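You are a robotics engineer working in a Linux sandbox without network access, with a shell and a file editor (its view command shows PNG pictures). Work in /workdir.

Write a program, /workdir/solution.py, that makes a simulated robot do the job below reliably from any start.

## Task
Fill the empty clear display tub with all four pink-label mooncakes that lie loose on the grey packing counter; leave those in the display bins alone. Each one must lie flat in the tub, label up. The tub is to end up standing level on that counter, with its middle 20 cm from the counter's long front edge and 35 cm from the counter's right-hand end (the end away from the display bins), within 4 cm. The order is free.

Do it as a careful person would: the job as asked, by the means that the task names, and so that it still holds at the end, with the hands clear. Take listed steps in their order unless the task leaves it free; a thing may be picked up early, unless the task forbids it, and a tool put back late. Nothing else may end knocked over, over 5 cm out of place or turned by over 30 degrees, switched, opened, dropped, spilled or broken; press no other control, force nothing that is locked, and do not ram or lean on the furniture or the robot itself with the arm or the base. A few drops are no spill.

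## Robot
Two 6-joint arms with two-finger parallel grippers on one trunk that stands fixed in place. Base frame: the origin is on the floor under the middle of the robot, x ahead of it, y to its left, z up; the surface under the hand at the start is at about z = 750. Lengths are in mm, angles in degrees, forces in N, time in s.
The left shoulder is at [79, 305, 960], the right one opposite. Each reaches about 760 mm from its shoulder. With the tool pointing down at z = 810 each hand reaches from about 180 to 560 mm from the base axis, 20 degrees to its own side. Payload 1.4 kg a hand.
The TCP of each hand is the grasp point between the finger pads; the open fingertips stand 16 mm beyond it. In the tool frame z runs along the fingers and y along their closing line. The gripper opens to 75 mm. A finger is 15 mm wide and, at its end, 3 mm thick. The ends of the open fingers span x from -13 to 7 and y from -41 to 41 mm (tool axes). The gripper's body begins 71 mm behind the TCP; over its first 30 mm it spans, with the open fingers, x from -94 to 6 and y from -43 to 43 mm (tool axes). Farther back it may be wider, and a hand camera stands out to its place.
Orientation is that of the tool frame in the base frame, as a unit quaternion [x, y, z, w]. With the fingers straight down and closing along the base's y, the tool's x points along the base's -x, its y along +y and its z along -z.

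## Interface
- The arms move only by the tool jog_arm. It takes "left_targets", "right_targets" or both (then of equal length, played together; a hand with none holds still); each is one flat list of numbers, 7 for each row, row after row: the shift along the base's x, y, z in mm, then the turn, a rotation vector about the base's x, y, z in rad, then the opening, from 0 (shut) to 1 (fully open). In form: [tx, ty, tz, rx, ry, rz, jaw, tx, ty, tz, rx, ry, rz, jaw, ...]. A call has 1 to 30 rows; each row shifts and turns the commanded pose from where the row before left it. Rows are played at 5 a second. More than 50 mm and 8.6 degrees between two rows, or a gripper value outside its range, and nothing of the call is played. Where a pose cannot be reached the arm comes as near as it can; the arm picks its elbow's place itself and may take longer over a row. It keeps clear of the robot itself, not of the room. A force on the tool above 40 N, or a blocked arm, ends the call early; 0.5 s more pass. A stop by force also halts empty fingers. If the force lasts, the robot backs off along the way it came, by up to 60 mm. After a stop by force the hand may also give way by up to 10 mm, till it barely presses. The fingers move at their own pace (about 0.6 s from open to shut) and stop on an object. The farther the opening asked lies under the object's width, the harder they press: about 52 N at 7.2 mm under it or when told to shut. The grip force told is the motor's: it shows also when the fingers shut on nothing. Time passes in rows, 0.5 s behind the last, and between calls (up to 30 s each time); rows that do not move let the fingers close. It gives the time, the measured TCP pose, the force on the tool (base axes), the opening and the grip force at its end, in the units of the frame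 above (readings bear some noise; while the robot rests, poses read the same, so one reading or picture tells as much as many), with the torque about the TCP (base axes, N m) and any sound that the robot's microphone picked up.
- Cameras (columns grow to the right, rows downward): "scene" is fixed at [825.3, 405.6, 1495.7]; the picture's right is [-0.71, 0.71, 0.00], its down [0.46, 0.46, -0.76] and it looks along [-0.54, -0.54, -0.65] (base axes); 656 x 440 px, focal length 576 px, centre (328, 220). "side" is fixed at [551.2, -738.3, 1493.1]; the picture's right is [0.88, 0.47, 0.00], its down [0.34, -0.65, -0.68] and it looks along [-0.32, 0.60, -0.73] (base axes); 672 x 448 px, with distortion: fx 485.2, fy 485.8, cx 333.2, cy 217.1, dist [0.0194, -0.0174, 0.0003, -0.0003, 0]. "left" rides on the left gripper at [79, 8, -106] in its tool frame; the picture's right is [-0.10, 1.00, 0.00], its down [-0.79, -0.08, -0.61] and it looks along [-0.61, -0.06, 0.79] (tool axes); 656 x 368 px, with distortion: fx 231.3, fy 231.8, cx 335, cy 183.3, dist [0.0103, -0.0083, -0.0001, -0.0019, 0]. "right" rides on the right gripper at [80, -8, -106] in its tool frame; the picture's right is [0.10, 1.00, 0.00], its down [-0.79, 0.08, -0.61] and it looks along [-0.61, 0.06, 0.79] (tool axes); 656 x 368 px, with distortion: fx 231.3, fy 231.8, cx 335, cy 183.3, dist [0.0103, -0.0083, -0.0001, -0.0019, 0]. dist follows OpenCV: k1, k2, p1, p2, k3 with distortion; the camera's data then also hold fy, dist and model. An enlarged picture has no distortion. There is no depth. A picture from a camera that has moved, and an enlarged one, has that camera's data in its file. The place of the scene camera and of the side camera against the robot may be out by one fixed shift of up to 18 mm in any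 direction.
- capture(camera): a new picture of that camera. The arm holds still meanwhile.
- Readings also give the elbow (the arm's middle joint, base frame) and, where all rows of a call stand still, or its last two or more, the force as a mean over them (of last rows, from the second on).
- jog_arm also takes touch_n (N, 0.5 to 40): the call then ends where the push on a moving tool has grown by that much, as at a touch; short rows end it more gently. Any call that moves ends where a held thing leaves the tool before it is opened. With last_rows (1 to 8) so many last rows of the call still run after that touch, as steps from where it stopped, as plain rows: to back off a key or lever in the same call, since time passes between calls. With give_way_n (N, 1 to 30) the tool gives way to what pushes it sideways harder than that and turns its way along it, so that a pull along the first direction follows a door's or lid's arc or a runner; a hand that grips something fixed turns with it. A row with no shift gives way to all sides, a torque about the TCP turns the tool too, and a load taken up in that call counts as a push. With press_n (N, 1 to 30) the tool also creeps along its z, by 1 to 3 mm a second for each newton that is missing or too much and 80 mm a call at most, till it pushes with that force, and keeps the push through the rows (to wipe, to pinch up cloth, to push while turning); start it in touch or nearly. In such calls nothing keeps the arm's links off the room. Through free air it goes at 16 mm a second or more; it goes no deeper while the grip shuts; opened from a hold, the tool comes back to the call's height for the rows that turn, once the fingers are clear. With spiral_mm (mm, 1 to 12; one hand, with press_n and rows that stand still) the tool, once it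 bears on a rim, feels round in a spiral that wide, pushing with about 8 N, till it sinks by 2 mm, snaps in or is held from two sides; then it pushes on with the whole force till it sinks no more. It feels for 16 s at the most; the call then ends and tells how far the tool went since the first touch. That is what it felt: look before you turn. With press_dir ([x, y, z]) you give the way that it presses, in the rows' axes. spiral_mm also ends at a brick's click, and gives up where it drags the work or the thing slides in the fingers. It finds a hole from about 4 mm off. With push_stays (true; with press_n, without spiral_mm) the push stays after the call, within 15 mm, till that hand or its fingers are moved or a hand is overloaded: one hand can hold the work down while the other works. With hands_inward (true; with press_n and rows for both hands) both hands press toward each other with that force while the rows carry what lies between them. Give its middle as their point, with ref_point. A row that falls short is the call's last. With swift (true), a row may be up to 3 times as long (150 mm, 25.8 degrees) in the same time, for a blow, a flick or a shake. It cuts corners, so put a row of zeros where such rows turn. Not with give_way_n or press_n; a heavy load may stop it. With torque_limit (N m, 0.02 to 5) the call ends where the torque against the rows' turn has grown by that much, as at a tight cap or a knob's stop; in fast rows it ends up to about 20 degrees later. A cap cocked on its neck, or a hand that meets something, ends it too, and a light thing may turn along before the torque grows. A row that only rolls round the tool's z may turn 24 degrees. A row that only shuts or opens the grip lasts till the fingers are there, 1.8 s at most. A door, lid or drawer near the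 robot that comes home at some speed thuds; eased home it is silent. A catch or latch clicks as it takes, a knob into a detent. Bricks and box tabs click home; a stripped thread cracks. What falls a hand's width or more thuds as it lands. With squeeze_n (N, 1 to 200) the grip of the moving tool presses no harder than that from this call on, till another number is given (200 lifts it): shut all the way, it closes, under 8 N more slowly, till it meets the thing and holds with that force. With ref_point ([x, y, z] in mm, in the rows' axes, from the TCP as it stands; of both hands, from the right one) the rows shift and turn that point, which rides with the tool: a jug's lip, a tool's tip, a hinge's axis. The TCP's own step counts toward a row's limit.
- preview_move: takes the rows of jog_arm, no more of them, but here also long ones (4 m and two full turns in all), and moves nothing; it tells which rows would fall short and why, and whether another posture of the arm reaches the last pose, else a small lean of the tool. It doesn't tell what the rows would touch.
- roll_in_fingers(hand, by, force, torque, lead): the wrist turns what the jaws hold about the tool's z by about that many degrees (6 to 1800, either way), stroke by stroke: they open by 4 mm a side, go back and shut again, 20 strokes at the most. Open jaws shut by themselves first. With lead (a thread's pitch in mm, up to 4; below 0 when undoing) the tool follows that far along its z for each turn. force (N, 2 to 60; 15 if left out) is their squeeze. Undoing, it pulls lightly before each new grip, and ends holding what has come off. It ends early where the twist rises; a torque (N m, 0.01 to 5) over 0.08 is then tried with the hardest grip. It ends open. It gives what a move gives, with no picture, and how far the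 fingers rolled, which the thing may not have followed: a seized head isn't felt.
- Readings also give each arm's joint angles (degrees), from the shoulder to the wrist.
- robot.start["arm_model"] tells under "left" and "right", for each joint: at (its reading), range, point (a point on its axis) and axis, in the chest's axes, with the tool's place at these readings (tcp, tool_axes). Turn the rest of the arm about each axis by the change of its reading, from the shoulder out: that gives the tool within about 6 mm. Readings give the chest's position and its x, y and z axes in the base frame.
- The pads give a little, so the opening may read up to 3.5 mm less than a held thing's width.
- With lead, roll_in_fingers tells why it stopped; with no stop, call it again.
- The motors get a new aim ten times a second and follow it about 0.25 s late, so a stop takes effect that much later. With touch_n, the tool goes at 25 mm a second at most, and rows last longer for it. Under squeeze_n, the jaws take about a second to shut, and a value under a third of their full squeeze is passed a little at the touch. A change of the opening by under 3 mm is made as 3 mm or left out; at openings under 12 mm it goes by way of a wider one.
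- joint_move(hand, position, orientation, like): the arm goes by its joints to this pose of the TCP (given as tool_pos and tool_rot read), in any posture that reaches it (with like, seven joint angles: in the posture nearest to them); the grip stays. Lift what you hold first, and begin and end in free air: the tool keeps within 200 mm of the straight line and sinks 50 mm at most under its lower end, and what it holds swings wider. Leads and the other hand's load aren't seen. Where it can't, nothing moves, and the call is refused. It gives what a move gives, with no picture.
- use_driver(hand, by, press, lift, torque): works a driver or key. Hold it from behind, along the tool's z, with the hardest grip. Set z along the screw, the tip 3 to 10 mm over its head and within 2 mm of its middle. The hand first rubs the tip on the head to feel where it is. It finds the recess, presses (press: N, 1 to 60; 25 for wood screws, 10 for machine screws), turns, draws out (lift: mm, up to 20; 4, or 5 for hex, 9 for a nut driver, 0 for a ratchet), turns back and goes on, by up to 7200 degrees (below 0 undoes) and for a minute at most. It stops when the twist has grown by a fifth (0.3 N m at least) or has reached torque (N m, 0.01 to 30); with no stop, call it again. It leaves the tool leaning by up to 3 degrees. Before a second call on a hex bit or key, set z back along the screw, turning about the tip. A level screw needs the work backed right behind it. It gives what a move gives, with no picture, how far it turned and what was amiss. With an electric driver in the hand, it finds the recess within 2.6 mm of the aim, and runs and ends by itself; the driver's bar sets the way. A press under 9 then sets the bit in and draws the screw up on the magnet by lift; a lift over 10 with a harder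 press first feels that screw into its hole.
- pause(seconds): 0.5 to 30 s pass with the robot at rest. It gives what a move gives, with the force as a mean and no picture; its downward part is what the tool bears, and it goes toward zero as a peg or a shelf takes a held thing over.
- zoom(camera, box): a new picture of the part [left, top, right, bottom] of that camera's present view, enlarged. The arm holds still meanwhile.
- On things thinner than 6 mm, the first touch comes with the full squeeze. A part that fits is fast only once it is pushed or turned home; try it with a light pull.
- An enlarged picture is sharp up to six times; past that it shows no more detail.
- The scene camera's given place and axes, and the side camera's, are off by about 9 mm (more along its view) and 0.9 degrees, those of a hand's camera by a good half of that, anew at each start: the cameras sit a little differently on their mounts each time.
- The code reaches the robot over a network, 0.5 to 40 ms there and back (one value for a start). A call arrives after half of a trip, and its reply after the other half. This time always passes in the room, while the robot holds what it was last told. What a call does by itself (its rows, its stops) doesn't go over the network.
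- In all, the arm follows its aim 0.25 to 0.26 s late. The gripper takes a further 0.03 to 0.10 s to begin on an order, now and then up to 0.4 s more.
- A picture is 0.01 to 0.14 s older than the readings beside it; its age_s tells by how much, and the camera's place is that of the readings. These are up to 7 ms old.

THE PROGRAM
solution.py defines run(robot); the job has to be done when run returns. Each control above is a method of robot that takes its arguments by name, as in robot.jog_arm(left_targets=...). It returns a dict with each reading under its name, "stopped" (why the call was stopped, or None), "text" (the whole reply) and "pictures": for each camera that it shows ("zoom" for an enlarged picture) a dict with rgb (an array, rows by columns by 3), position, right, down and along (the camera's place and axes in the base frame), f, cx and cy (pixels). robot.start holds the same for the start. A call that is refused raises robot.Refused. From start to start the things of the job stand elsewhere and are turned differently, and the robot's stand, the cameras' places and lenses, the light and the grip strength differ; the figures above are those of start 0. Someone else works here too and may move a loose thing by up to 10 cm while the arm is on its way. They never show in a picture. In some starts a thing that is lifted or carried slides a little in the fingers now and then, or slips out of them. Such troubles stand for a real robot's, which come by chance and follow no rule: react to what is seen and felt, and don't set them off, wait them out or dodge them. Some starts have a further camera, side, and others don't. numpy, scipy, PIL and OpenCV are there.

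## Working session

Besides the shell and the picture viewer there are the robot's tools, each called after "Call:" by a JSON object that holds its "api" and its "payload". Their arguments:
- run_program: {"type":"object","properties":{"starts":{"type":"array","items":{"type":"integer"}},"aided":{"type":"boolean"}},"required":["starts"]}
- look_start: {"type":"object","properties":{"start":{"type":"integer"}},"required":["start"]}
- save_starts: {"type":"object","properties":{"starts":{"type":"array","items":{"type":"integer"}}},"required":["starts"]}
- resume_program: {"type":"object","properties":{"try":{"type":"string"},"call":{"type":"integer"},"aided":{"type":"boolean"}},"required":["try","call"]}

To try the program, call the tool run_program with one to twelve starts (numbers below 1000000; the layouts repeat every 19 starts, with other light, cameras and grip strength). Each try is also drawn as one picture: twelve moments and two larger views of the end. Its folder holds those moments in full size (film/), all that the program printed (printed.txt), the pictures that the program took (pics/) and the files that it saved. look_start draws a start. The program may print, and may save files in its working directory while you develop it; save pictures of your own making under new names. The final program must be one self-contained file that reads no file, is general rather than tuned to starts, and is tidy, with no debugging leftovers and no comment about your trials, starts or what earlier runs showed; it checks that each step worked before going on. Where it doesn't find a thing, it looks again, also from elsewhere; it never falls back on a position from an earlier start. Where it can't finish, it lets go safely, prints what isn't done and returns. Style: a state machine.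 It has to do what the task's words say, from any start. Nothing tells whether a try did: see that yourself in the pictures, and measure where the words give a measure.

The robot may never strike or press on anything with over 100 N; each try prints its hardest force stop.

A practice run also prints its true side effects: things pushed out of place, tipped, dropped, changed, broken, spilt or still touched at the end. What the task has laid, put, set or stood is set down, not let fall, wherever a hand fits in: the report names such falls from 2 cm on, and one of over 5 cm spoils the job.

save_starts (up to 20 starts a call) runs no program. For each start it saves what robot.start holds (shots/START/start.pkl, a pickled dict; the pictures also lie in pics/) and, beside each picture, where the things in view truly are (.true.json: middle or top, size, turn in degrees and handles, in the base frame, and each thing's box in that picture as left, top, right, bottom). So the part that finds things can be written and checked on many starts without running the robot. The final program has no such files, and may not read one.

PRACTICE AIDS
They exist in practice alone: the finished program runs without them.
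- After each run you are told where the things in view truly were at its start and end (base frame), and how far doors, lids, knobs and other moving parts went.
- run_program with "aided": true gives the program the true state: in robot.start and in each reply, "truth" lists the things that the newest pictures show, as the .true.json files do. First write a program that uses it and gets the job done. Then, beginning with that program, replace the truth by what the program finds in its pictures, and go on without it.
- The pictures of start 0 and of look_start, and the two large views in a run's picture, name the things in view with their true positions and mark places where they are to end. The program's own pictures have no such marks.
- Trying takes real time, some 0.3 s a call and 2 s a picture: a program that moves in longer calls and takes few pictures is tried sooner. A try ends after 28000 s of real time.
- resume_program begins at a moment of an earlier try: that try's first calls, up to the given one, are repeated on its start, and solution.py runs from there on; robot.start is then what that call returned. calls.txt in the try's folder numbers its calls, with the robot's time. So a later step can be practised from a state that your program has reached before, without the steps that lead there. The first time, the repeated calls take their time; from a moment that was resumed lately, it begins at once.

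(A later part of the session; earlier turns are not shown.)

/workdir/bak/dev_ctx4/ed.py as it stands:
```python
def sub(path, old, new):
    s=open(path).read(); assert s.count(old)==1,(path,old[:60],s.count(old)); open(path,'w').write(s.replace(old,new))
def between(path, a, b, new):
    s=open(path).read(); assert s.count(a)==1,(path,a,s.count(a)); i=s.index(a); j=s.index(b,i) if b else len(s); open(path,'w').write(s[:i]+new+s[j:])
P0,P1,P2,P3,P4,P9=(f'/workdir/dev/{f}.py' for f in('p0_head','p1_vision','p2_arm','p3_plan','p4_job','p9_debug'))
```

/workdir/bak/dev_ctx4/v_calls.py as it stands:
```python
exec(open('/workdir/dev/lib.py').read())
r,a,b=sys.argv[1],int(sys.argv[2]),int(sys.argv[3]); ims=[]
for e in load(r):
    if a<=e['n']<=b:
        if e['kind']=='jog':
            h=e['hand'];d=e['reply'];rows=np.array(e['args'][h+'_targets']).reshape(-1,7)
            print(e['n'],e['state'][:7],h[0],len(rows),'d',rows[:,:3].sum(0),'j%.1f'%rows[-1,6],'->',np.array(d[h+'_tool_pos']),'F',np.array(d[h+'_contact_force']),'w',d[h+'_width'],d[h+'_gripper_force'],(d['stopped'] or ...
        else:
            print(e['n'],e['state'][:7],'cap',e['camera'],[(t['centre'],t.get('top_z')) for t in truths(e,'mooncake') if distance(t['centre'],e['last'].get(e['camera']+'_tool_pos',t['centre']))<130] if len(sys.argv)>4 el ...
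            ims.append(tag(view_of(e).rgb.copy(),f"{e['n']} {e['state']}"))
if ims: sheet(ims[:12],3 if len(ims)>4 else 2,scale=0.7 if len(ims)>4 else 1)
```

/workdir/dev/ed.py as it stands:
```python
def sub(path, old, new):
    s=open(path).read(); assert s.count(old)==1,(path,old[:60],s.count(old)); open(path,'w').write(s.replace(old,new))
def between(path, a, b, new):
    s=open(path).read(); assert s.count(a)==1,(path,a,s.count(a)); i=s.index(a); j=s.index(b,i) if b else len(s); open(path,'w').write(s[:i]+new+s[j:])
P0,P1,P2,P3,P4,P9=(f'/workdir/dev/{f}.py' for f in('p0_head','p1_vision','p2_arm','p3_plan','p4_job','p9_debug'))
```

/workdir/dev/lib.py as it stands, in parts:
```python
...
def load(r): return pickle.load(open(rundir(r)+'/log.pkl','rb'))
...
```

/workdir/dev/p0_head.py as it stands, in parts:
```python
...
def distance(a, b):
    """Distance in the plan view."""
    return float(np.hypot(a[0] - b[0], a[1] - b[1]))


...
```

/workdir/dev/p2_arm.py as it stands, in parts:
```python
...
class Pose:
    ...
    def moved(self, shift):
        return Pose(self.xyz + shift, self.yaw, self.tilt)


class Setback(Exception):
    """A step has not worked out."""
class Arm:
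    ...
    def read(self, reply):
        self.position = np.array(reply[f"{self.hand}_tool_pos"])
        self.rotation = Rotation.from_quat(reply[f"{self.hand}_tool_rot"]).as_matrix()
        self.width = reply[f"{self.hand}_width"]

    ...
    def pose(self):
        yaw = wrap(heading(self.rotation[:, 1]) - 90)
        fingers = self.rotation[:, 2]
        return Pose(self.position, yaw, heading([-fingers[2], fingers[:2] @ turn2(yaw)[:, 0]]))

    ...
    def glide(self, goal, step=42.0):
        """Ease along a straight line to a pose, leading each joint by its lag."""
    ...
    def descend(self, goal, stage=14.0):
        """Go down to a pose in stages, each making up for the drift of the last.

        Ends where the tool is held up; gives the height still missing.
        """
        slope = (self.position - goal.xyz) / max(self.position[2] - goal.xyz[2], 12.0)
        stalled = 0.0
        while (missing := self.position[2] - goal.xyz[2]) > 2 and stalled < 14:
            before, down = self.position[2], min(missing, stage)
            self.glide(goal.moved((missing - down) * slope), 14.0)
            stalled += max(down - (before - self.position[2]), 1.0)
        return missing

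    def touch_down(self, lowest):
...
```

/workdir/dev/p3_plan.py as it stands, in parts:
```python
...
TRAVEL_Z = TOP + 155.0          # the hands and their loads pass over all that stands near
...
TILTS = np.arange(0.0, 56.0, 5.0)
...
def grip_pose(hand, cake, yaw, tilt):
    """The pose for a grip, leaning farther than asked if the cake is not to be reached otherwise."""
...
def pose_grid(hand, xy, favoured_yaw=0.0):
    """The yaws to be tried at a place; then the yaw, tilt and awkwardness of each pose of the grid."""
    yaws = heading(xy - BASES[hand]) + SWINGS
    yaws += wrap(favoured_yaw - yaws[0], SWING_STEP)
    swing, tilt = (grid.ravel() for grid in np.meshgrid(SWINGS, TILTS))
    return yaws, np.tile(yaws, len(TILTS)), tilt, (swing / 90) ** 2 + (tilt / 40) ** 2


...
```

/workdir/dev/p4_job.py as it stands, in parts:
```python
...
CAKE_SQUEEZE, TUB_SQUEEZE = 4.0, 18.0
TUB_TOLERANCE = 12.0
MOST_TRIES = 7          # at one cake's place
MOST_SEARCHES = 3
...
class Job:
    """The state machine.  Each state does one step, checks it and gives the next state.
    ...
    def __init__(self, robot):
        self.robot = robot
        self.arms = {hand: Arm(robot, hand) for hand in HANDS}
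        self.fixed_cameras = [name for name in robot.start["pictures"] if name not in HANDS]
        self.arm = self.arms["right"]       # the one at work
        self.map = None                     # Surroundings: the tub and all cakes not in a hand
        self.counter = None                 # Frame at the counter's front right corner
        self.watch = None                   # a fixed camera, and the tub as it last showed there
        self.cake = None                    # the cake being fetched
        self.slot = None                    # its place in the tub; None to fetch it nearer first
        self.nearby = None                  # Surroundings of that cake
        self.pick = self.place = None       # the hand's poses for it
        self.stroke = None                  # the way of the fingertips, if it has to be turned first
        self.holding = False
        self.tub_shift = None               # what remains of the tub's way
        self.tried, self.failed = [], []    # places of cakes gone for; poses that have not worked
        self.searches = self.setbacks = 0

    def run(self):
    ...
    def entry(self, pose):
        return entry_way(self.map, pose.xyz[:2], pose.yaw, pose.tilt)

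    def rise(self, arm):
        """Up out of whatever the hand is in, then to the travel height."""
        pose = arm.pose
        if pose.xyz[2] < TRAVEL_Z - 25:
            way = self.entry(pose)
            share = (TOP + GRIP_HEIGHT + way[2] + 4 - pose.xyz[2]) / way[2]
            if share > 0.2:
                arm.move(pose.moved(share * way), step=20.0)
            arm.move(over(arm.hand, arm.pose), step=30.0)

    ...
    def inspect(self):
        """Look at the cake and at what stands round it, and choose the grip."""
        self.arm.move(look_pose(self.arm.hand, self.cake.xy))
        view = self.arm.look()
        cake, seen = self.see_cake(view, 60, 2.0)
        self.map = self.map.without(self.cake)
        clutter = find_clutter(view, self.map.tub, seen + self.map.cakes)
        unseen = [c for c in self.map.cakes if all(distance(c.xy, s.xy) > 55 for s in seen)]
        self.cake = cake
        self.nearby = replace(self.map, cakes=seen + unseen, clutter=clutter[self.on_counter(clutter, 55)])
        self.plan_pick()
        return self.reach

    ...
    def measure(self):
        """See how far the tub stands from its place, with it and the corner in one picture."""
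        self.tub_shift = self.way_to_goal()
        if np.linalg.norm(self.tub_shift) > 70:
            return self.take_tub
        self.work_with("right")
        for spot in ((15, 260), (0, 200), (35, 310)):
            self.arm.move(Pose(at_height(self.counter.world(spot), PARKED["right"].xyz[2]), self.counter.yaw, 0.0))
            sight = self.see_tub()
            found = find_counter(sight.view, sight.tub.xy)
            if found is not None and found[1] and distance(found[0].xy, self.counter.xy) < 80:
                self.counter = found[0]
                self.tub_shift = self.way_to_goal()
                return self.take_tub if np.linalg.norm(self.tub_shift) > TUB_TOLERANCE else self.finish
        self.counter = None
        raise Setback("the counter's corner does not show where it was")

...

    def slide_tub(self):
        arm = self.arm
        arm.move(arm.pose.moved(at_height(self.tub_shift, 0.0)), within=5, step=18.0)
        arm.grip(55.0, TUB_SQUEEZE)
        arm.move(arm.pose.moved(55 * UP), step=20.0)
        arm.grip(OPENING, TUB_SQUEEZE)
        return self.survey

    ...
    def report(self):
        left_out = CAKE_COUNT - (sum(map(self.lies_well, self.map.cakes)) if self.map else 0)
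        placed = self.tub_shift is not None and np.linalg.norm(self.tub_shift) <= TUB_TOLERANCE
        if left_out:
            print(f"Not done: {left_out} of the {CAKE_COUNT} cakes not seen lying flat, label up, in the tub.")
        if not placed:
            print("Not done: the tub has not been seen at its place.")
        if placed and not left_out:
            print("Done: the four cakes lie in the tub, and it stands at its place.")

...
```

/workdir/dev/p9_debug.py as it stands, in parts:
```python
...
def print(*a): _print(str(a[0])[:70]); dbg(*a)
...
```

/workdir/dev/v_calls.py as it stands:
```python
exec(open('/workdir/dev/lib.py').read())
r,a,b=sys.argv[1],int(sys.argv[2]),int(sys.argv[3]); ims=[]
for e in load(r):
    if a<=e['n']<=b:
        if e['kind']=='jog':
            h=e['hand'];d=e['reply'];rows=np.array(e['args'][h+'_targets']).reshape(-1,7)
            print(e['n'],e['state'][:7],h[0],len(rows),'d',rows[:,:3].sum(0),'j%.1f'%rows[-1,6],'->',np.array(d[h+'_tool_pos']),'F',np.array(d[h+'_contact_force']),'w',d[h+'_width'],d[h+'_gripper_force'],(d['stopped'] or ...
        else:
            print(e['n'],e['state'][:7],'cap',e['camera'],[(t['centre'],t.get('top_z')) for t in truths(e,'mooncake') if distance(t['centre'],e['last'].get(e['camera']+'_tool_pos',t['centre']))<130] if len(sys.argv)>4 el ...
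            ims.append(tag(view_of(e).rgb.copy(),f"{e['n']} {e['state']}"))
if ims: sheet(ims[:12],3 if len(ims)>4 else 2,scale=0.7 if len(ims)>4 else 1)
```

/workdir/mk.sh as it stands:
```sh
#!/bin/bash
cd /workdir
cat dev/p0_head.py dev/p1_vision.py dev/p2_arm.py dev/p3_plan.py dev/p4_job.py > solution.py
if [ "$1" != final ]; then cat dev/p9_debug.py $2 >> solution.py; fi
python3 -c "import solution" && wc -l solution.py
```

```bash
cd /workdir && grep -hE "^[a-z_]+: " runs/01[78]_*/dbg.txt | sort | uniq -c; for d in runs/01[78]_*; do echo -n "$d "; ls $d/pics | grep -c side; done; sed -n 1,60p runs/018_start117/dbg.txt | cut -c1-200
```

```text
      2 grip: the cake does not show before the fingers
      3 reach: the cake does not show before the fingers
      1 set_down: the hand is held up on its way down
      1 turn: the hand is held up on its way down
runs/017_start10 20
runs/017_start12 34
runs/017_start14 16
runs/017_start16 30
runs/017_start6 36
runs/017_start9 24
runs/018_start114 18
runs/018_start115 30
runs/018_start116 18
runs/018_start117 18
runs/018_start118 34
runs/018_start119 34
runs/018_start121 14
runs/018_start122 34
runs/018_start15 16
runs/018_start17 32
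runs/018_start18 44
runs/018_start4 36
[4 7s] prepare [array([-5.1, -0.5,  2.9]), array([-4.7, -4.2,  5.3])]
[11 17s] survey tub [460.2   5.8] 84.2 true [458.   2. 787.] counter [ 248.8 -665. ] 1.0
      [569.7 284.9] y-155 b751.7 l1.25 m0.4 err[-1.3  7.9]
      [ 288. -329.] y-77 b751.1 l1.14 m0.4 err[ 7. -2.]
      [278.  389.1] y148 b750.8 l1.11 m0.6 err[-5.   2.1]
      [389.8 273.8] y-171 b750.7 l0.99 m0.7 err[-1.2  3.8]
[11 17s] choose left [389.8 273.8] -> [521.   49.8]
[13 23s] inspect [387.7 264.3] y-168 b749.9 l1.17 m0.4 err[-3.3 -5.7] pick 12/15 clutter 0 nearest 204
      follow [ 1.9  3.5 -0.6] [389.4 268.8] y-169 b749.0 l1.11 m0.5 err[-1.6 -1.2] t15
[19 29s] reach [389.4 268.8] y-169 b749.0 l1.11 m0.5 err[-1.6 -1.2] pick 11/15
      follow [ 0.9  0.1 -3. ] [390.4 268.5] y-169 b748.6 l1.11 m0.7 err[-0.6 -1.5] t15
      follow [0.6 0.2 0.7] [390.6 269.2] y-169 b748.6 l1.11 m0.7 err[-0.4 -0.8] t15
[26 36s] grip off [ 1.6 -0.9 -0.3] z 767.3 w 55.0
[29 43s] carry slot [521.   49.8] -6/20 w 55.0 tub [460.2   5.8] 84.2
[33 45s] aim slot [522.   47.3] -6/20 w 55.0 tub [462.2   1.9] 85.5
[46 59s] set_down z 772.6 off [ 1.2  2.8 -0.4]
[53 72s] survey tub [460.3   4.9] 84.1 true [458.   1. 787.] counter [ 248.8 -665. ] 1.0
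      [570.2 284.7] y-154 b751.7 l1.23 m0.4 err[-0.8  7.7]
      [526.2  49.2] y172 b751.8 l1.35 m0.3 err[5.2 4.2]
      [ 287.7 -329.4] y-77 b751.2 l1.16 m0.4 err[ 6.7 -2.4]
      [278.  388.8] y148 b750.8 l1.11 m0.5 err[-5.   1.8]
[53 72s] choose left [570.2 284.7] -> [389.5 -38. ]
[55 77s] inspect [569.1 275.7] y-150 b749.5 l1.15 m0.4 err[-1.9 -1.3] pick 24/40 clutter 138 nearest 90
      follow [ 24.5 -46.6   4.2] [592.9 224.8] y-150 b750.5 l1.17 m0.4 err[2.9 1.8] t20
      follow [-2.7 -2.5 -2.1] [590.2 222. ] y-150 b749.0 l1.17 m0.4 err[ 0.2 -1. ] t20
[64 92s] reach [590.2 222. ] y-150 b749.0 l1.17 m0.4 err[ 0.2 -1. ] pick -6/20 STROKE [26. 60.] [42.3 28.8]
turn: the hand is held up on its way down
[73 109s] recover 
[78 118s] survey tub [445.3 -25.9] 79.4 true [446. -32. 787.] counter [ 248.8 -665. ] 1.0
      [ 284.  -326.3] y-76 b751.2 l1.17 m0.4 err[3.  0.7]
      [511.4  18.9] y165 b751.1 l1.18 m0.3 err[-1.6  9.9]
      [582.4 234.5] y-170 b750.9 l1.16 m0.5 err[-3.6  9.5]
      [273.9 392.2] y148 b750.9 l1.12 m0.5 err[-9.1  5.2]
[79 124s] choose left [582.4 234.5] -> [501.  -87.1]
[81 128s] inspect [583.3 222.2] y-165 b749.8 l1.25 m0.3 err[-2.7 -2.8] pick 15/30 clutter 38 nearest 138
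      follow [ 6.3  2.5 -3.2] [591.8 227. ] y-164 b745.1 l1.26 m0.8 err[5.8 2. ] t35
[87 135s] reach [591.8 227. ] y-164 b745.1 l1.26 m0.8 err[5.8 2. ] pick 10/35
      follow [ 2.6  2.9 -2.2] [592.4 229.1] y-164 b746.1 l1.26 m1.4 err[6.4 4.1] t35
[92 141s] grip off [-0.7 -2.9  2.7] z 767.8 w 55.0
[95 149s] carry slot [501.  -87.1] -18/35 w 55.0 tub [445.3 -25.9] 79.4
[99 151s] aim slot [504.  -92.2] -18/35 w 55.0 tub [447.8 -31.4] 79.9
[110 163s] set_down z 773.7 off [ 1.  -3.1  0.7]
[117 176s] survey tub [444.7 -25.6] 79.5 true [446. -32. 787.] counter [ 248.8 -665. ] 1.0
      [504.1 -88.2] y159 b751.6 l1.28 m0.3 err[4.1 7.8]
      [ 283.7 -326.1] y-76 b751.2 l1.17 m0.4 err[2.7 0.9]
      [510.7  19.2] y165 b751.1 l1.18 m0.4 err[-2.3 10.2]
      [273.3 392.4] y148 b750.9 l1.12 m0.5 err[-9.7  5.4]
[117 176s] choose right [ 283.7 -326.1] -> [370.7 -62.7]
[119 182s] inspect [ 281.9 -335. ] y-79 b749.7 l1.10 m0.4 err[ 0.9 -8. ] pick -79/0 clutter 0 nearest 307
      follow [-2.1 -1.6  0.5] [ 283.7 -330. ] y-80 b750.9 l1.08 m0.3 err[ 2.7 -3. ] t0
[125 190s] reach [ 283.7 -330. ] y-80 b750.9 l1.08 m0.3 err[ 2.7 -3. ] pick -80/0
      follow [-0.4 -0.6 -2.6] [ 282.6 -329.2] y-80 b750.7 l1.08 m0.3 err[ 1.6 -2.2] t0
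      follow [ 0.6 -0.1  0.2] [ 282.5 -329.7] y-80 b751.1 l1.08 m0.4 err[ 1.5 -2.7] t0
[132 198s] grip off [-0.5  1.  -1.1] z 769.0 w 55.1
[135 206s] carry slot [370.7 -62.7] -6/0 w 55.0 tub [444.7 -25.6] 79.5
[139 208s] aim slot [371.  -61.6] -6/0 w 55.0 tub [448. -31.] 74.5
[151 221s] set_down z 772.9 off [ 0.5 -1.7 -0.1]
[158 233s] survey tub [444.5 -26. ] 79.5 true [446. -32. 787.] counter [ 248.8 -665. ] 1.0
      [375.4 -62.6] y2 b751.3 l1.17 m0.4 err[0.4 5.4]
      [503.7 -88.7] y160 b751.5 l1.27 m0.4 err[3.7 7.3]
```

```bash
cd /workdir && for d in shots/*; do echo -n "$(basename $d):$(ls $d/pics 2>/dev/null | grep -c 'side.png') "; done; echo; for d in runs/*; do echo -n "$(basename $d):$(ls $d/pics | grep -c side) "; done; echo; python3 dev/v_calls.py 18:18 30 54
```

```text
0:1 1:1 10:1 11:1 12:1 13:1 14:1 15:1 16:1 17:1 18:1 2:1 3:1 4:1 5:1 6:1 7:1 8:1 9:1 
002_start2:2 003_start0:2 004_start0:2 005_start0:2 006_start0:2 007_start0:2 008_start2:2 009_start0:4 010_start1:8 010_start2:32 010_start3:6 010_start4:8 010_start5:32 010_start6:12 011_start10:4 011_start2:12 011_start5:18 011_start7:4 011_start8:6 011_start9:14 012_start9:2 013_start11:16 013_start12:32 013_start13:14 013_start2:32 013_start5:20 013_start9:20 014_start12:0 015_start12:0 016_start12:0 017_start10:20 017_start12:34 017_start14:16 017_start16:30 017_start6:36 017_start9:24 018_start114:18 018_start115:30 018_start116:18 018_start117:18 018_start118:34 018_start119:34 018_start121:14 018_start122:34 018_start15:16 018_start17:32 018_start18:44 018_start4:36 
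30 aim cap left 
31 aim l 5 d [ 29.9 -56.3 -47.6] j0.0 -> [ 386.4 -130.7  856.8] F [-5.2  8.4 -1.9] w 55.2 2.9   
32 aim cap side 
33 set_dow l 1 d [5.  3.  1.2] j0.0 -> [ 389.9 -130.2  857.6] F [-8.2 12.7 -2.1] w 55.2 2.8   
34 set_dow l 3 d [ -2.9  -0.5 -28.2] j0.0 -> [ 389.4 -130.5  829.5] F [ 2.5 -2.6  0.2] w 55.2 3.1   
35 set_dow l 3 d [ -1.9  -0.1 -25. ] j0.0 -> [ 387.2 -128.1  798. ] F [ 3.  -6.2 -0.1] w 55.2 3.2   
36 set_dow l 2 d [ 2.1 -4.8 -8.3] j0.0 -> [ 390.8 -134.5  800.2] F [1.1 1.2 0.5] w 55.2 3.0   
37 recover l 7 d [0. 0. 0.] j0.0 -> [ 390.8 -133.7  798.8] F [-1.7  3.2  1.1] w 55.2 2.7   
38 recover l 5 d [ 1.2 -1.7 74.1] j0.0 -> [ 391.9 -133.8  858.8] F [-4.7 10.1 -3.7] w 55.2 2.3   
39 recover l 4 d [-28.2  37.2  43.2] j0.0 -> [364.1 -96.9 902.5] F [ 4.1 -7.2 -0.1] w 55.2 3.1   
40 recover l 21 d [162.6 364.5  -6.9] j0.0 -> [524.5 264.  905.8] F [ 0.1 -1.   0.7] w 55.2 2.9   
41 recover l 7 d [ 32.3   6.5 -95. ] j0.0 -> [555.3 270.1 811.6] F [ 0.  -1.5  1.5] w 55.2 2.9   
42 recover l 4 d [ 14.8  -9.4 -23. ] j0.0 -> [570.  264.3 789.4] F [-6.4  1.3  0.8] w 55.2 2.8   
43 recover l 2 d [ 0.   0.  -3.2] j0.0 -> [571.3 264.2 787. ] F [-3.4  0.2  0.5] w 55.2 2.6   
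44 recover l 2 d [ 0.   0.  -3.2] j0.0 -> [572.6 264.  784.8] F [-1.6  0.1  0.6] w 55.2 3.0   
45 recover l 2 d [ 0.   0.  -3.2] j0.0 -> [574.1 263.9 782.3] F [ 0.2 -0.2  1.9] w 55.2 2.6   
46 recover l 2 d [ 0.   0.  -3.2] j0.0 -> [573.5 263.9 778. ] F [-1.1 -0.2  1.8] w 55.2 3.1   
47 recover l 2 d [ 0.   0.  -3.2] j0.0 -> [574.4 263.8 775.3] F [-2.4  0.5  1.8] w 55.2 2.8   
48 recover l 2 d [ 0.   0.  -3.2] j0.0 -> [574.5 264.  774.7] F [-1.4  0.5  1.7] w 55.2 3.0   
49 recover l 2 d [ 0.   0.  -3.2] j0.0 -> [574.8 263.8 773.7] F [-3.5  0.   4.2] w 55.2 3.2   
50 recover l 1 d [0. 0. 5.] j0.0 -> [574.7 263.6 774.1] F [-3.7  0.6  1.4] w 55.2 3.8   
51 recover l 7 d [0. 0. 0.] j1.0 -> [575.1 263.9 774.1] F [-6.1  0.   0.6] w 75.0 0.0   
52 recover l 7 d [0. 0. 0.] j1.0 -> [575.2 263.9 774.1] F [-5.4  0.2  1. ] w 75.0 0.0   
53 recover l 4 d [-16.    9.8  44.9] j1.0 -> [558.1 270.8 810.3] F [ 6.  -0.1 -1.1] w 75.0 0.0   
54 recover l 6 d [-46.    3.5  93.3] j1.0 -> [512.6 274.4 902.4] F [6.6 0.1 0.1] w 75.0 0.0   
```

```bash
cd /workdir && cat > tmp/e1.py <<'EOF'
exec(open('/workdir/dev/ed.py').read())
sub(P2, '''        stalled = 0.0
        while (missing := self.position[2] - goal.xyz[2]) > 2 and stalled < 14:
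            before, down = self.position[2], min(missing, stage)
            self.glide(goal.moved((missing - down) * slope), 14.0)
            stalled += max(down - (before - self.position[2]), 1.0)
        return missing
''', '''        behind = 0.0
        for _ in range(9):
            missing = self.position[2] - goal.xyz[2]
            if missing < 2 or behind > 14:
                break
            before, down = self.position[2], min(missing, stage)
            self.glide(goal.moved((missing - down) * slope), 14.0)
            behind = max(behind + down - (before - self.position[2]), -8.0)
        return self.position[2] - goal.xyz[2]
''')
sub(P3, '''    return yaws, np.tile(yaws, len(TILTS)), tilt, (swing / 90) ** 2 + (tilt / 40) ** 2
''', '''    awkward = (swing / 90) ** 2 + (tilt / 40) ** 2 + (np.clip(tilt - 35, 0, None) / 10) ** 2
    return yaws, np.tile(yaws, len(TILTS)), tilt, awkward
''')
sub(P4, '''        self.cake = cake
        self.pick = grip_pose(self.arm.hand, cake, self.pick.yaw, self.pick.tilt)
''', '''        if distance(cake.xy, self.cake.xy) > 25:
            raise Setback("the cake has been moved")
        self.cake = cake
        self.pick = grip_pose(self.arm.hand, cake, self.pick.yaw, self.pick.tilt)
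''')
EOF
python3 tmp/e1.py; grep -h "follow" runs/01[378]_*/dbg.txt | awk '{print $0}' | python3 -c "
import sys,re
import numpy as np
v=[]
for l in sys.stdin:
    m=re.search(r'follow \[(.*?)\]',l)
    if m: v.append([float(x) for x in m.group(1).split()])
v=np.array(v); d=np.hypot(v[:,0],v[:,1]); print(len(d), np.sort(d)[-15:].round())
"
```

```text
284 [12. 12. 12. 12. 12. 13. 13. 13. 14. 14. 16. 17. 52. 53. 71.]
```

Call:
{"api": "save_starts", "payload": {"starts": [200,201,202,203,204,205,206,207,208,209,210,211,212,213,214,215,216,217,218,219]}}

```text
shots/200: start.pkl, pics/000_scene.true.json, pics/000_right.true.json, pics/000_left.true.json, pics/000_side.true.json
shots/201: start.pkl, pics/000_scene.true.json, pics/000_right.true.json, pics/000_left.true.json, pics/000_side.true.json
shots/202: start.pkl, pics/000_scene.true.json, pics/000_right.true.json, pics/000_left.true.json, pics/000_side.true.json
shots/203: start.pkl, pics/000_scene.true.json, pics/000_right.true.json, pics/000_left.true.json, pics/000_side.true.json
shots/204: start.pkl, pics/000_scene.true.json, pics/000_right.true.json, pics/000_left.true.json, pics/000_side.true.json
shots/205: start.pkl, pics/000_scene.true.json, pics/000_right.true.json, pics/000_left.true.json, pics/000_side.true.json
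shots/206: start.pkl, pics/000_scene.true.json, pics/000_right.true.json, pics/000_left.true.json, pics/000_side.true.json
shots/207: start.pkl, pics/000_scene.true.json, pics/000_right.true.json, pics/000_left.true.json, pics/000_side.true.json
shots/208: start.pkl, pics/000_scene.true.json, pics/000_right.true.json, pics/000_left.true.json, pics/000_side.true.json
shots/209: start.pkl, pics/000_scene.true.json, pics/000_right.true.json, pics/000_left.true.json, pics/000_side.true.json
shots/210: start.pkl, pics/000_scene.true.json, pics/000_right.true.json, pics/000_left.true.json, pics/000_side.true.json
shots/211: start.pkl, pics/000_scene.true.json, pics/000_right.true.json, pics/000_left.true.json, pics/000_side.true.json
shots/212: start.pkl, pics/000_scene.true.json, pics/000_right.true.json, pics/000_left.true.json, pics/000_side.true.json
shots/213: start.pkl, pics/000_scene.true.json, pics/000_right.true.json, pics/000_left.true.json, pics/000_side.true.json
shots/214: start.pkl, pics/000_scene.true.json, pics/000_right.true.json, pics/000_left.true.json, pics/000_side.true.json
shots/215: start.pkl, pics/000_scene.true.json, pics/000_right.true.json, pics/000_left.true.json, pics/000_side.true.json
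shots/216: start.pkl, pics/000_scene.true.json, pics/000_right.true.json, pics/000_left.true.json, pics/000_side.true.json
shots/217: start.pkl, pics/000_scene.true.json, pics/000_right.true.json, pics/000_left.true.json, pics/000_side.true.json
shots/218: start.pkl, pics/000_scene.true.json, pics/000_right.true.json, pics/000_left.true.json, pics/000_side.true.json
shots/219: start.pkl, pics/000_scene.true.json, pics/000_right.true.json, pics/000_left.true.json, pics/000_side.true.json
```

```bash
cd /workdir && ls runs/010_start4 && cut -c1-170 runs/010_start4/dbg.txt | head -70; grep -il "slip\|left the" runs/*/dbg.txt runs/*/calls.txt 2>/dev/null; grep -h "STOP" runs/*/dbg.txt | cut -c1-170 | sort | uniq | head -40
```

```text
calls.txt
film
film.png
log.pkl
pics
printed.txt
solution.pycut: runs/010_start4/dbg.txt: No such file or directory
```

```bash
cd /workdir && cut -c1-170 runs/010_start4/printed.txt | head -70; python3 - <<'EOF'
import pickle,glob
for d in sorted(glob.glob('/workdir/runs/*/log.pkl')):
    L=pickle.load(open(d,'rb'))
    for e in L:
        if e['kind']=='jog':
            r=e['reply']
            if r['stopped'] or 'thud' in r['text'] or 'ound' in r['text']:
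                print(d.split('/')[-2],e['n'],e['state'],(r['stopped'] or '')[:110],[l for l in r['text'].split('\n') if 'ound' in l or 'thud' in l])
EOF
```

```text
[4 6s] prepare [array([ 5.6, -6.5, -3.6]), array([ 1.6,  0.2, -3.7])]
[10 14s] survey tub [487. -92.] -4.6 true [485. -94. 787.] counter [ 239.9 -706.1] 0.2
      [569.8 206.6] y108 b751.0 l0.92 m0.4 err[3.8 3.6]
      [420.3 310.8] y132 b751.0 l0.97 m0.5 err[3.3 3.8]
      [ 353.9 -293.8] y-18 b751.0 l1.10 m0.4 err[ 3.9 -0.8]
      [306.3 293.7] y-94 b751.0 l1.04 m0.4 err[3.3 3.7]
[10 14s] choose left [420.3 310.8] -> [429.1 -39.2]
[12 18s] inspect [399.4 302.5] y130 b749.9 l1.01 m0.5 err[-17.6  -4.5] pick -50/25 clutter 98 nearest 107
[22 28s] reach [416.5 304.7] y133 b742.2 l1.06 m1.3 err[-0.5 -2.3] pick -49/25
[25 34s] grip off [-0.9 -0.5  0.8] z 762.0 w 55.1
[28 41s] carry slot [429.1 -39.2] -103/25 w 55.1 tub [487. -92.] -4.6
[29 41s] aim slot [432.8 -36.8] -103/25 w 55.1 tub [487.8 -92.6] -7.7
[36 53s] set_down [424.9 -28.9] y77 b754.2 l1.03 m0.5 err[-4.1 18.1] off slot [-7.8  7.9]
[36 53s] choose left [569.8 206.6] -> [ 420.  -131.9]
[38 59s] inspect [545.7 207.9] y102 b749.6 l0.92 m0.5 err[-20.3   4.9] pick -51/30 clutter 133 nearest 112
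[48 68s] reach [563.3 207.5] y108 b745.2 l0.91 m1.4 err[-2.7  4.5] pick -51/30
[51 74s] grip off [1.1 0.3 0. ] z 764.2 w 57.5
[55 83s] carry slot [ 420.  -131.9] -100/30 w 54.1 tub [487.8 -92.6] -7.7
[56 83s] aim slot [ 423.1 -132. ] -100/30 w 54.1 tub [491.2 -93.1] -7.9
   STOP 58 stopped in row 5 (left hand): the force on the tool changed by as much as was asked; the commanded pose now lies on the row's line, as far along as th [421.8, 
[64 96s] set_down [ 416.5 -126.9] y70 b752.0 l1.00 m0.4 err[-0.5 19.1] off slot [-6.6  5.1]
[65 103s] choose right [ 353.9 -293.8] -> [ 546.  -149.2]
[67 105s] inspect [ 350.1 -296.1] y-15 b749.7 l0.96 m0.5 err[ 0.1 -3.1] pick -9/15 clutter 0 nearest 601
[73 110s] reach [ 351.1 -295.5] y-13 b746.4 l0.96 m0.6 err[ 1.1 -2.5] pick -10/15
[76 116s] grip off [ 2.6 -1.3  1.5] z 766.9 w 55.4
[79 124s] carry slot [ 546.  -149.2] 57/20 w 55.4 tub [491.2 -93.1] -7.9
[80 124s] aim slot [ 542.  -140.9] 57/20 w 55.4 tub [482.8 -89.4] -3.3
[87 137s] set_down [ 541.7 -144.8] y55 b753.0 l1.01 m0.4 err[4.7 0.2] off slot [-0.3 -4. ]
[87 137s] choose right [306.3 293.7] -> [547.5 -45. ]
[89 140s] inspect [305.6 304.6] y-87 b750.1 l1.24 m0.4 err[ 2.6 14.6] pick 88/45 clutter 0 nearest 240
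[98 148s] reach [301.5 299.5] y-88 b758.4 l1.23 m1.8 err[-1.5  9.5] pick 88/45
   STOP 100 stopped in row 2 (right hand): the force on the tool changed by as much as was asked; the commanded pose now lies on the row's line, as far along as t [303.3,
   STOP 101 stopped in row 2 (right hand): the force on the tool changed by as much as was asked; the commanded pose now lies on the row's line, as far along as t [304.0,
grip: the hand is held up on its way down
[104 158s] recover 
[109 168s] survey tub [487.5 -91.7] 175.6 true [485. -94. 787.] counter [ 239.9 -706.1] 0.2
      [ 420.1 -143.9] y73 b751.1 l1.07 m0.4 err[3.1 2.1]
      [431.2 -43.8] y80 b751.0 l1.08 m0.3 err[2.2 3.2]
      [ 540.8 -143.4] y53 b751.1 l1.20 m0.3 err[3.8 1.6]
      [304.4 293.7] y-93 b751.0 l1.03 m0.4 err[1.4 3.7]
[109 168s] choose right [304.4 293.7] -> [552.9 -48.5]
[111 171s] inspect [304.6 304.9] y-88 b750.0 l1.23 m0.5 err[ 1.6 14.9] pick 58/45 clutter 0 nearest 242
[119 179s] reach [305.8 300.7] y-84 b755.2 l1.38 m1.2 err[ 2.8 10.7] pick 58/45
[123 186s] grip off [-2.2  2.1  1.3] z 775.5 w 52.9
   STOP 126 stopped in row 6 (right hand): the held thing left the tool; the commanded pose is now the measured one [286.7, 257.3, 911.9] [2.3, 6.6, 0.8]
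carry: the right arm was stopped in row 6 (right hand): the held thing left the tool; the commanded pose is now the measured one
[127 196s] recover 
[132 206s] survey tub [487.2 -92.1] 175.6 true [485. -94. 787.] counter [ 239.9 -706.1] 0.2
      [ 419.6 -144.5] y72 b751.1 l1.08 m0.4 err[2.6 1.5]
      [ 540.6 -143.7] y52 b751.1 l1.20 m0.3 err[3.6 1.3]
      [430.7 -44.4] y80 b750.9 l1.05 m0.5 err[1.7 2.6]
      [323.8 191.5] y-130 b751.0 l1.05 m0.4 err[1.8 3.5]
[132 206s] choose right [323.8 191.5] -> [552.7 -48.9]
[134 210s] inspect [323.9 197.6] y-132 b750.3 l1.29 m0.5 err[1.9 9.6] pick 52/25 clutter 0 nearest 272
[140 215s] reach [322.1 191.7] y-128 b756.2 l1.13 m1.1 err[0.1 3.7] pick 52/25
[143 221s] grip off [ 1.1  0.  -1.8] z 773.4 w 54.9
[147 228s] carry slot [552.7 -48.9] 57/25 w 54.7 tub [487.2 -92.1] 175.6
[148 228s] aim slot [552.7 -47.3] 57/25 w 54.7 tub [487.8 -91.2] 176.4
[155 241s] set_down [556.8 -47.8] y-120 b755.2 l1.15 m0.7 err[3.8 2.2] off slot [ 4.1 -0.6]
[155 241s] choose 
[155 241s] measure shift [ -49.4 -264. ] tub [487.8 -91.2] 176.4 true [485. -94. 787.] counter [ 239.9 -706.1] 0.2 w 74.8
[163 259s] take_tub shift [ -49.4 -264. ] tub [481.6 -92.7] 176.5 true [485. -94. 787.] counter [ 239.9 -706.1] 0.2 w 4.2
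[169 273s] slide_tub shift [ -49.4 -264. ] tub [ 432.1 -356.6] 176.5 true [485. -94. 787.] counter [ 239.9 -706.1] 0.2 w 75.0
[171 275s] measure shift [-4.5  5.4] tub [ 434.2 -353.2] 176.7 true [ 437. -356.  787.] counter [ 238.9 -702.9] 1.5 w 75.0
Done: the four cakes lie in the tub, and it stands at its place.
[172 277s] finish Traceback (most recent call last):
  File "<stdin>", line 5, in <module>
TypeError: tuple indices must be integers or slices, not str
```

```bash
cd /workdir && python3 - <<'EOF'
import pickle,glob
for d in sorted(glob.glob('/workdir/runs/*/log.pkl')):
    if int(d.split('/')[-2][:3])<10: continue
    L=pickle.load(open(d,'rb'))
    for e in L:
        if e['kind']=='jog':
            r=e['reply']
            if (r['stopped'] and 'as was asked' not in r['stopped']) or 'thud' in r['text'] or 'ound' in r['text']:
                print(d.split('/')[-2],e['n'],e['state'],(r['stopped'] or '')[:110],[l for l in r['text'].split('\n') if 'ound' in l or 'thud' in l])
EOF
python3 dev/v_calls.py 10:4 120 132 x; cat dev/s_drift.py
```

```text
010_start4 126 carry stopped in row 6 (right hand): the held thing left the tool; the commanded pose is now the measured one []
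120 grip r 5 d [ -3.   -4.  -33.4] j1.0 -> [304.8 301.2 786.6] F [-1.1 -3.1  4.2] w 75.0 0.1   
121 grip r 2 d [ -2.9  -6.6 -12.4] j1.0 -> [302.2 300.5 779. ] F [-3.  -7.3  4. ] w 75.0 0.0   
122 grip r 1 d [-0.3 -5.9 -4.8] j1.0 -> [302.2 298.3 777.2] F [-1.3 -0.3  2.9] w 75.0 0.1   
123 grip r 7 d [0. 0. 0.] j0.0 -> [299.7 296.7 775.5] F [-1.7 -4.2  2.7] w 52.9 2.6   
124 carry r 3 d [ 0.   0.  33.5] j0.0 -> [297.3 285.6 778.8] F [ 2.7  7.4 -1.8] w 49.3 3.0   
125 carry r 3 d [ 2.4 11.1 30.2] j0.0 -> [299.7 287.1 798.7] F [ 2.1  7.8 -4.4] w 47.8 2.0   
126 carry r 6 d [-16.8 -32.2 106.3] j0.0 -> [286.7 257.3 911.9] F [2.3 6.6 0.8] w 19.4 0.0 stopped in row 6  the held thing left t 
127 recover r 7 d [0. 0. 0.] j1.0 -> [286.8 257.5 911.7] F [-0.7 -1.1 -0.8] w 75.0 0.0   
128 survey r 27 d [ -86.8 -737.5   93.3] j1.0 -> [ 200.5 -476.4 1004.7] F [-2.   3.1 -2.1] w 75.0 0.1   
129 survey cap scene [([322.0, 188.0, 762.0], 774.0), ([429.0, -47.0, 766.0], 778.0), ([537.0, -145.0, 766.0], 778.0), ([417.0, -146.0, 766.0], 778.0)]
130 survey cap side [([322.0, 188.0, 762.0], 774.0), ([429.0, -47.0, 766.0], 778.0), ([537.0, -145.0, 766.0], 778.0), ([417.0, -146.0, 766.0], 778.0)]
131 survey r 14 d [186.8 332.  -21.9] j1.0 -> [ 385.3 -148.7  984.5] F [-4.8 -2.1 -2.2] w 75.0 0.1   
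132 survey cap right [([429.0, -47.0, 766.0], 778.0), ([417.0, -146.0, 766.0], 778.0)]
exec(open('/workdir/dev/lib.py').read())
G=[];C=[];D=[]
for r in sys.argv[1:]:
    prev={};pst=None
    for e in load(r):
        if e['kind']!='jog': continue
        h=e['hand'];d=e['reply'];rows=np.array(e['args'][h+'_targets']).reshape(-1,7);p=np.array(d[h+'_tool_pos'])
        if h in prev and not d['stopped']:
            F=turn3((0,0,heading(p[:2]-BASES[h]))); cmd=rows[:,:3].sum(0)@F; err=(p-prev[h])@F-cmd
            if e['state']=='grip' and cmd[2]<-25: G.append(np.r_[distance(p,BASES[h]),cmd,err])
            if e['state']=='set_down' and cmd[2]<-60 and abs(cmd[0])<10: D.append(np.r_[distance(p,BASES[h]),cmd,err])
            if e['state'] in('reach','set_down') and 0<np.linalg.norm(cmd)<14: C.append(np.r_[cmd,err+cmd])
        prev[h]=p
G,C,D=map(np.array,(G,C,D))
print('grip descents: r, cmd, error (radial,tang,z)');print(G[np.argsort(G[:,0])][:, [0,4,5,6]].T)
print('set down');print(D[:,4:].mean(0),D[:,4:].std(0))
for a,n in enumerate('rtz'):
    print(n,[f"{lo}-{hi}: gain {np.median(C[m,3+a]/C[m,a]):.2f} sd {np.std(C[m,3+a]-C[m,a]):.1f} n{m.sum()}" for lo,hi in((1,3),(3,5),(5,8),(8,14)) for m in [(abs(C[:,a])>lo)&(abs(C[:,a])<=hi)] if m.any()])
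```

```bash
cd /workdir && for d in runs/01[78]_*; do echo -n "$(basename $d) slides $(grep -c slide_tub $d/dbg.txt) turns $(grep -c '] turn' $d/dbg.txt) "; grep "measure" $d/dbg.txt | sed 's/.*shift \(\[[^]]*\]\).*/\1/' | tr '\n' ' '; tail -1 $d/dbg.txt; done; ls -la --time-style=full-iso runs/018_start4/ runs/018_start122 | head -30
```

```text
017_start10 slides 2 turns 1 [  36.7 -420.1] [ 2.4 20.5] [-0.5  5.5] [275 406s] finish 
017_start12 slides 1 turns 1 [  56.6 -123.4] [ 0.8 -0.5] [224 312s] finish 
017_start14 slides 2 turns 0 [ -17.2 -165.2] [ -1.1 -33.6] [-0.9 -9.5] [221 310s] finish 
017_start16 slides 1 turns 1 [  60.2 -285.9] [-4.2 -0.7] [229 331s] finish 
017_start6 slides 1 turns 2 [  47.5 -119.6] [-2.8 -3.5] [256 373s] finish 
017_start9 slides 2 turns 1 [ 79.3 -75.3] [  3.  -15.4] [ 0.1 -0.5] [264 373s] finish 
018_start114 slides 2 turns 1 [  -9.8 -117.1] [ -1.8 -12.6] [-1.9 -0.6] [254 364s] finish 
018_start115 slides 2 turns 0 [  4.  -83.7] [ -1.  -27.5] [ 0.6 -3.5] [226 312s] finish 
018_start116 slides 1 turns 0 [  65.7 -152.7] [-0.8 -9.5] [201 281s] finish 
018_start117 slides 2 turns 0 [  -2.7 -285.7] [-10.8  12.3] [-5.6  5.9] [247 366s] finish 
018_start118 slides 1 turns 1 [ -52.4 -269.3] [-2.8  8.5] [229 334s] finish 
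018_start119 slides 1 turns 1 [  23.8 -161.2] [-1.9 -9.5] [227 338s] finish 
018_start121 slides 1 turns 0 [   9.4 -214.9] [-2.4 -9.5] [198 302s] finish 
018_start122 slides 1 turns 0 [  26.1 -213.2] [-1.2  5.5] [217 326s] finish 
018_start15 slides 1 turns 0 [ 48.6 -91.3] [ 2.9 -9.5] [217 299s] finish 
018_start17 slides 1 turns 0 [  91.6 -130.7] [-4.9  5.2] [204 280s] finish 
018_start18 slides 2 turns 1 [  41.1 -266.8] [-2.8 20.6] [-1.4  2.5] [303 452s] finish 
018_start4 slides 1 turns 1 [ -49.5 -264. ] [-3.7  2.4] [276 416s] finish 
runs/018_start122:
total 25196
drwxr-xr-x  4 agent agent     4096 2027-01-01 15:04:12.118102492 +0000 .
drwxr-xr-x 50 agent agent     4096 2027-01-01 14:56:03.760707752 +0000 ..
-rw-r--r--  1 agent agent     4158 1970-01-01 00:00:00.000000000 +0000 calls.txt
-rw-r--r--  1 agent agent     5908 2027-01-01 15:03:51.572724850 +0000 dbg.txt
drwxr-xr-x  2 agent agent     4096 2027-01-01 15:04:12.028725598 +0000 film
-rw-r--r--  1 agent agent  1589454 1970-01-01 00:00:00.000000000 +0000 film.png
-rw-r--r--  1 agent agent 24092591 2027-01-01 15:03:51.588724851 +0000 log.pkl
drwxr-xr-x  2 agent agent     4096 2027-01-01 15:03:47.322259630 +0000 pics
-rw-r--r--  1 agent agent      114 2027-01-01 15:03:51.572724850 +0000 printed.txt
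-rw-r--r--  1 agent agent    75553 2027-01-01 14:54:56.703902867 +0000 solution.py

runs/018_start4/:
total 29428
drwxr-xr-x  4 agent agent     4096 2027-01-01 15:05:58.624729494 +0000 .
drwxr-xr-x 50 agent agent     4096 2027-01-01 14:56:03.760707752 +0000 ..
-rw-r--r--  1 agent agent     5344 1970-01-01 00:00:00.000000000 +0000 calls.txt
-rw-r--r--  1 agent agent     7743 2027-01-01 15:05:36.468728684 +0000 dbg.txt
drwxr-xr-x  2 agent agent     4096 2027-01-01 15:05:58.492729489 +0000 film
-rw-r--r--  1 agent agent  1497770 1970-01-01 00:00:00.000000000 +0000 film.png
-rw-r--r--  1 agent agent 28519550 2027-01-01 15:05:36.508728685 +0000 log.pkl
drwxr-xr-x  2 agent agent     4096 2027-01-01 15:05:33.011484730 +0000 pics
-rw-r--r--  1 agent agent      161 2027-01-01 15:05:36.468728684 +0000 printed.txt
-rw-r--r--  1 agent agent    75553 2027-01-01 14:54:56.018813438 +0000 solution.py
```

View /workdir/runs/018_start117/film.png

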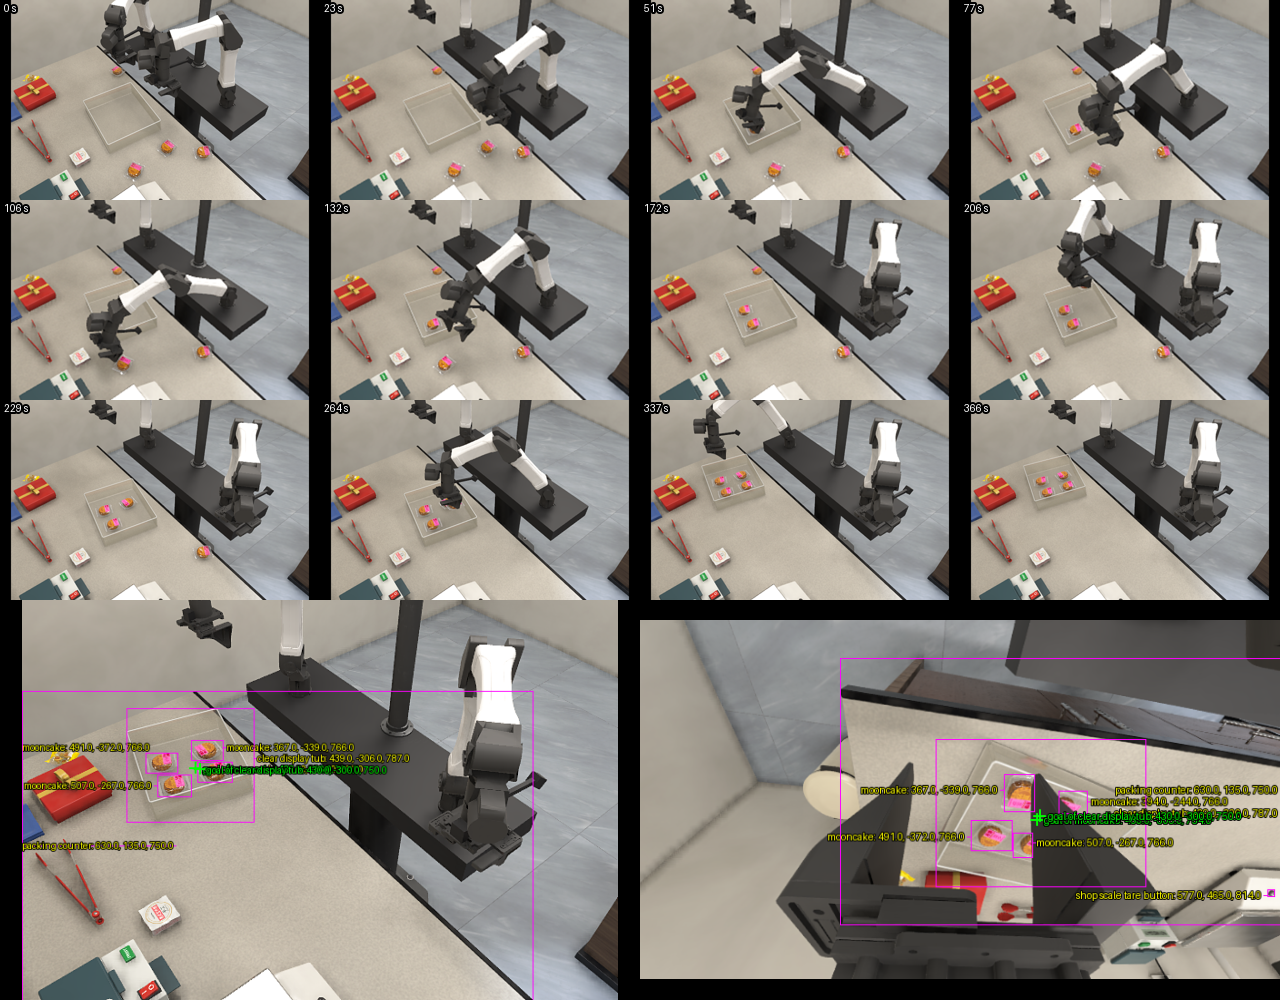

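```bash
cd /workdir && cat > tmp/e2.py <<'EOF'
exec(open('/workdir/dev/ed.py').read())
sub(P4, '''        if pose.xyz[2] < TRAVEL_Z - 25:
            way = self.entry(pose)
''', '''        if self.map is not None and pose.xyz[2] < TRAVEL_Z - 25:
            way = self.entry(pose)
''')
sub(P4, '''        self.tub_shift = None               # what remains of the tub's way
''', '''        self.tub_shift = None               # what remains of the tub's way
        self.tub_placed = False
''')
sub(P4, '''                return self.take_tub if np.linalg.norm(self.tub_shift) > TUB_TOLERANCE else self.finish
''', '''                self.tub_placed = np.linalg.norm(self.tub_shift) < TUB_TOLERANCE + min(3 * self.slides, 12)
                return self.finish if self.tub_placed else self.take_tub
''')
sub(P4, '''        self.searches = self.setbacks = 0
''', '''        self.searches = self.slides = self.setbacks = 0
''')
sub(P4, '''    def slide_tub(self):
        arm = self.arm
''', '''    def slide_tub(self):
        """Pull the tub over the counter by its wall; the next survey shows where it has got to."""
        arm = self.arm
        self.slides += 1
''')
sub(P4, '''        placed = self.tub_shift is not None and np.linalg.norm(self.tub_shift) <= TUB_TOLERANCE
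''', '')
sub(P4, "        if not placed:\n", "        if not self.tub_placed:\n")
sub(P4, "        if placed and not left_out:\n", "        if self.tub_placed and not left_out:\n")
sub(P4, "TUB_TOLERANCE = 12.0\n", "TUB_TOLERANCE = 10.0    # widened a little with each slide\n")
EOF
python3 tmp/e2.py
cat > dev/x_noside.py <<'EOF'

_init0 = Job.__init__
def _init1(self, robot):
    _init0(self, robot); self.fixed_cameras = ['scene']
Job.__init__ = _init1
EOF
./mk.sh dev dev/x_noside.py
```

```text
1638 solution.py
```

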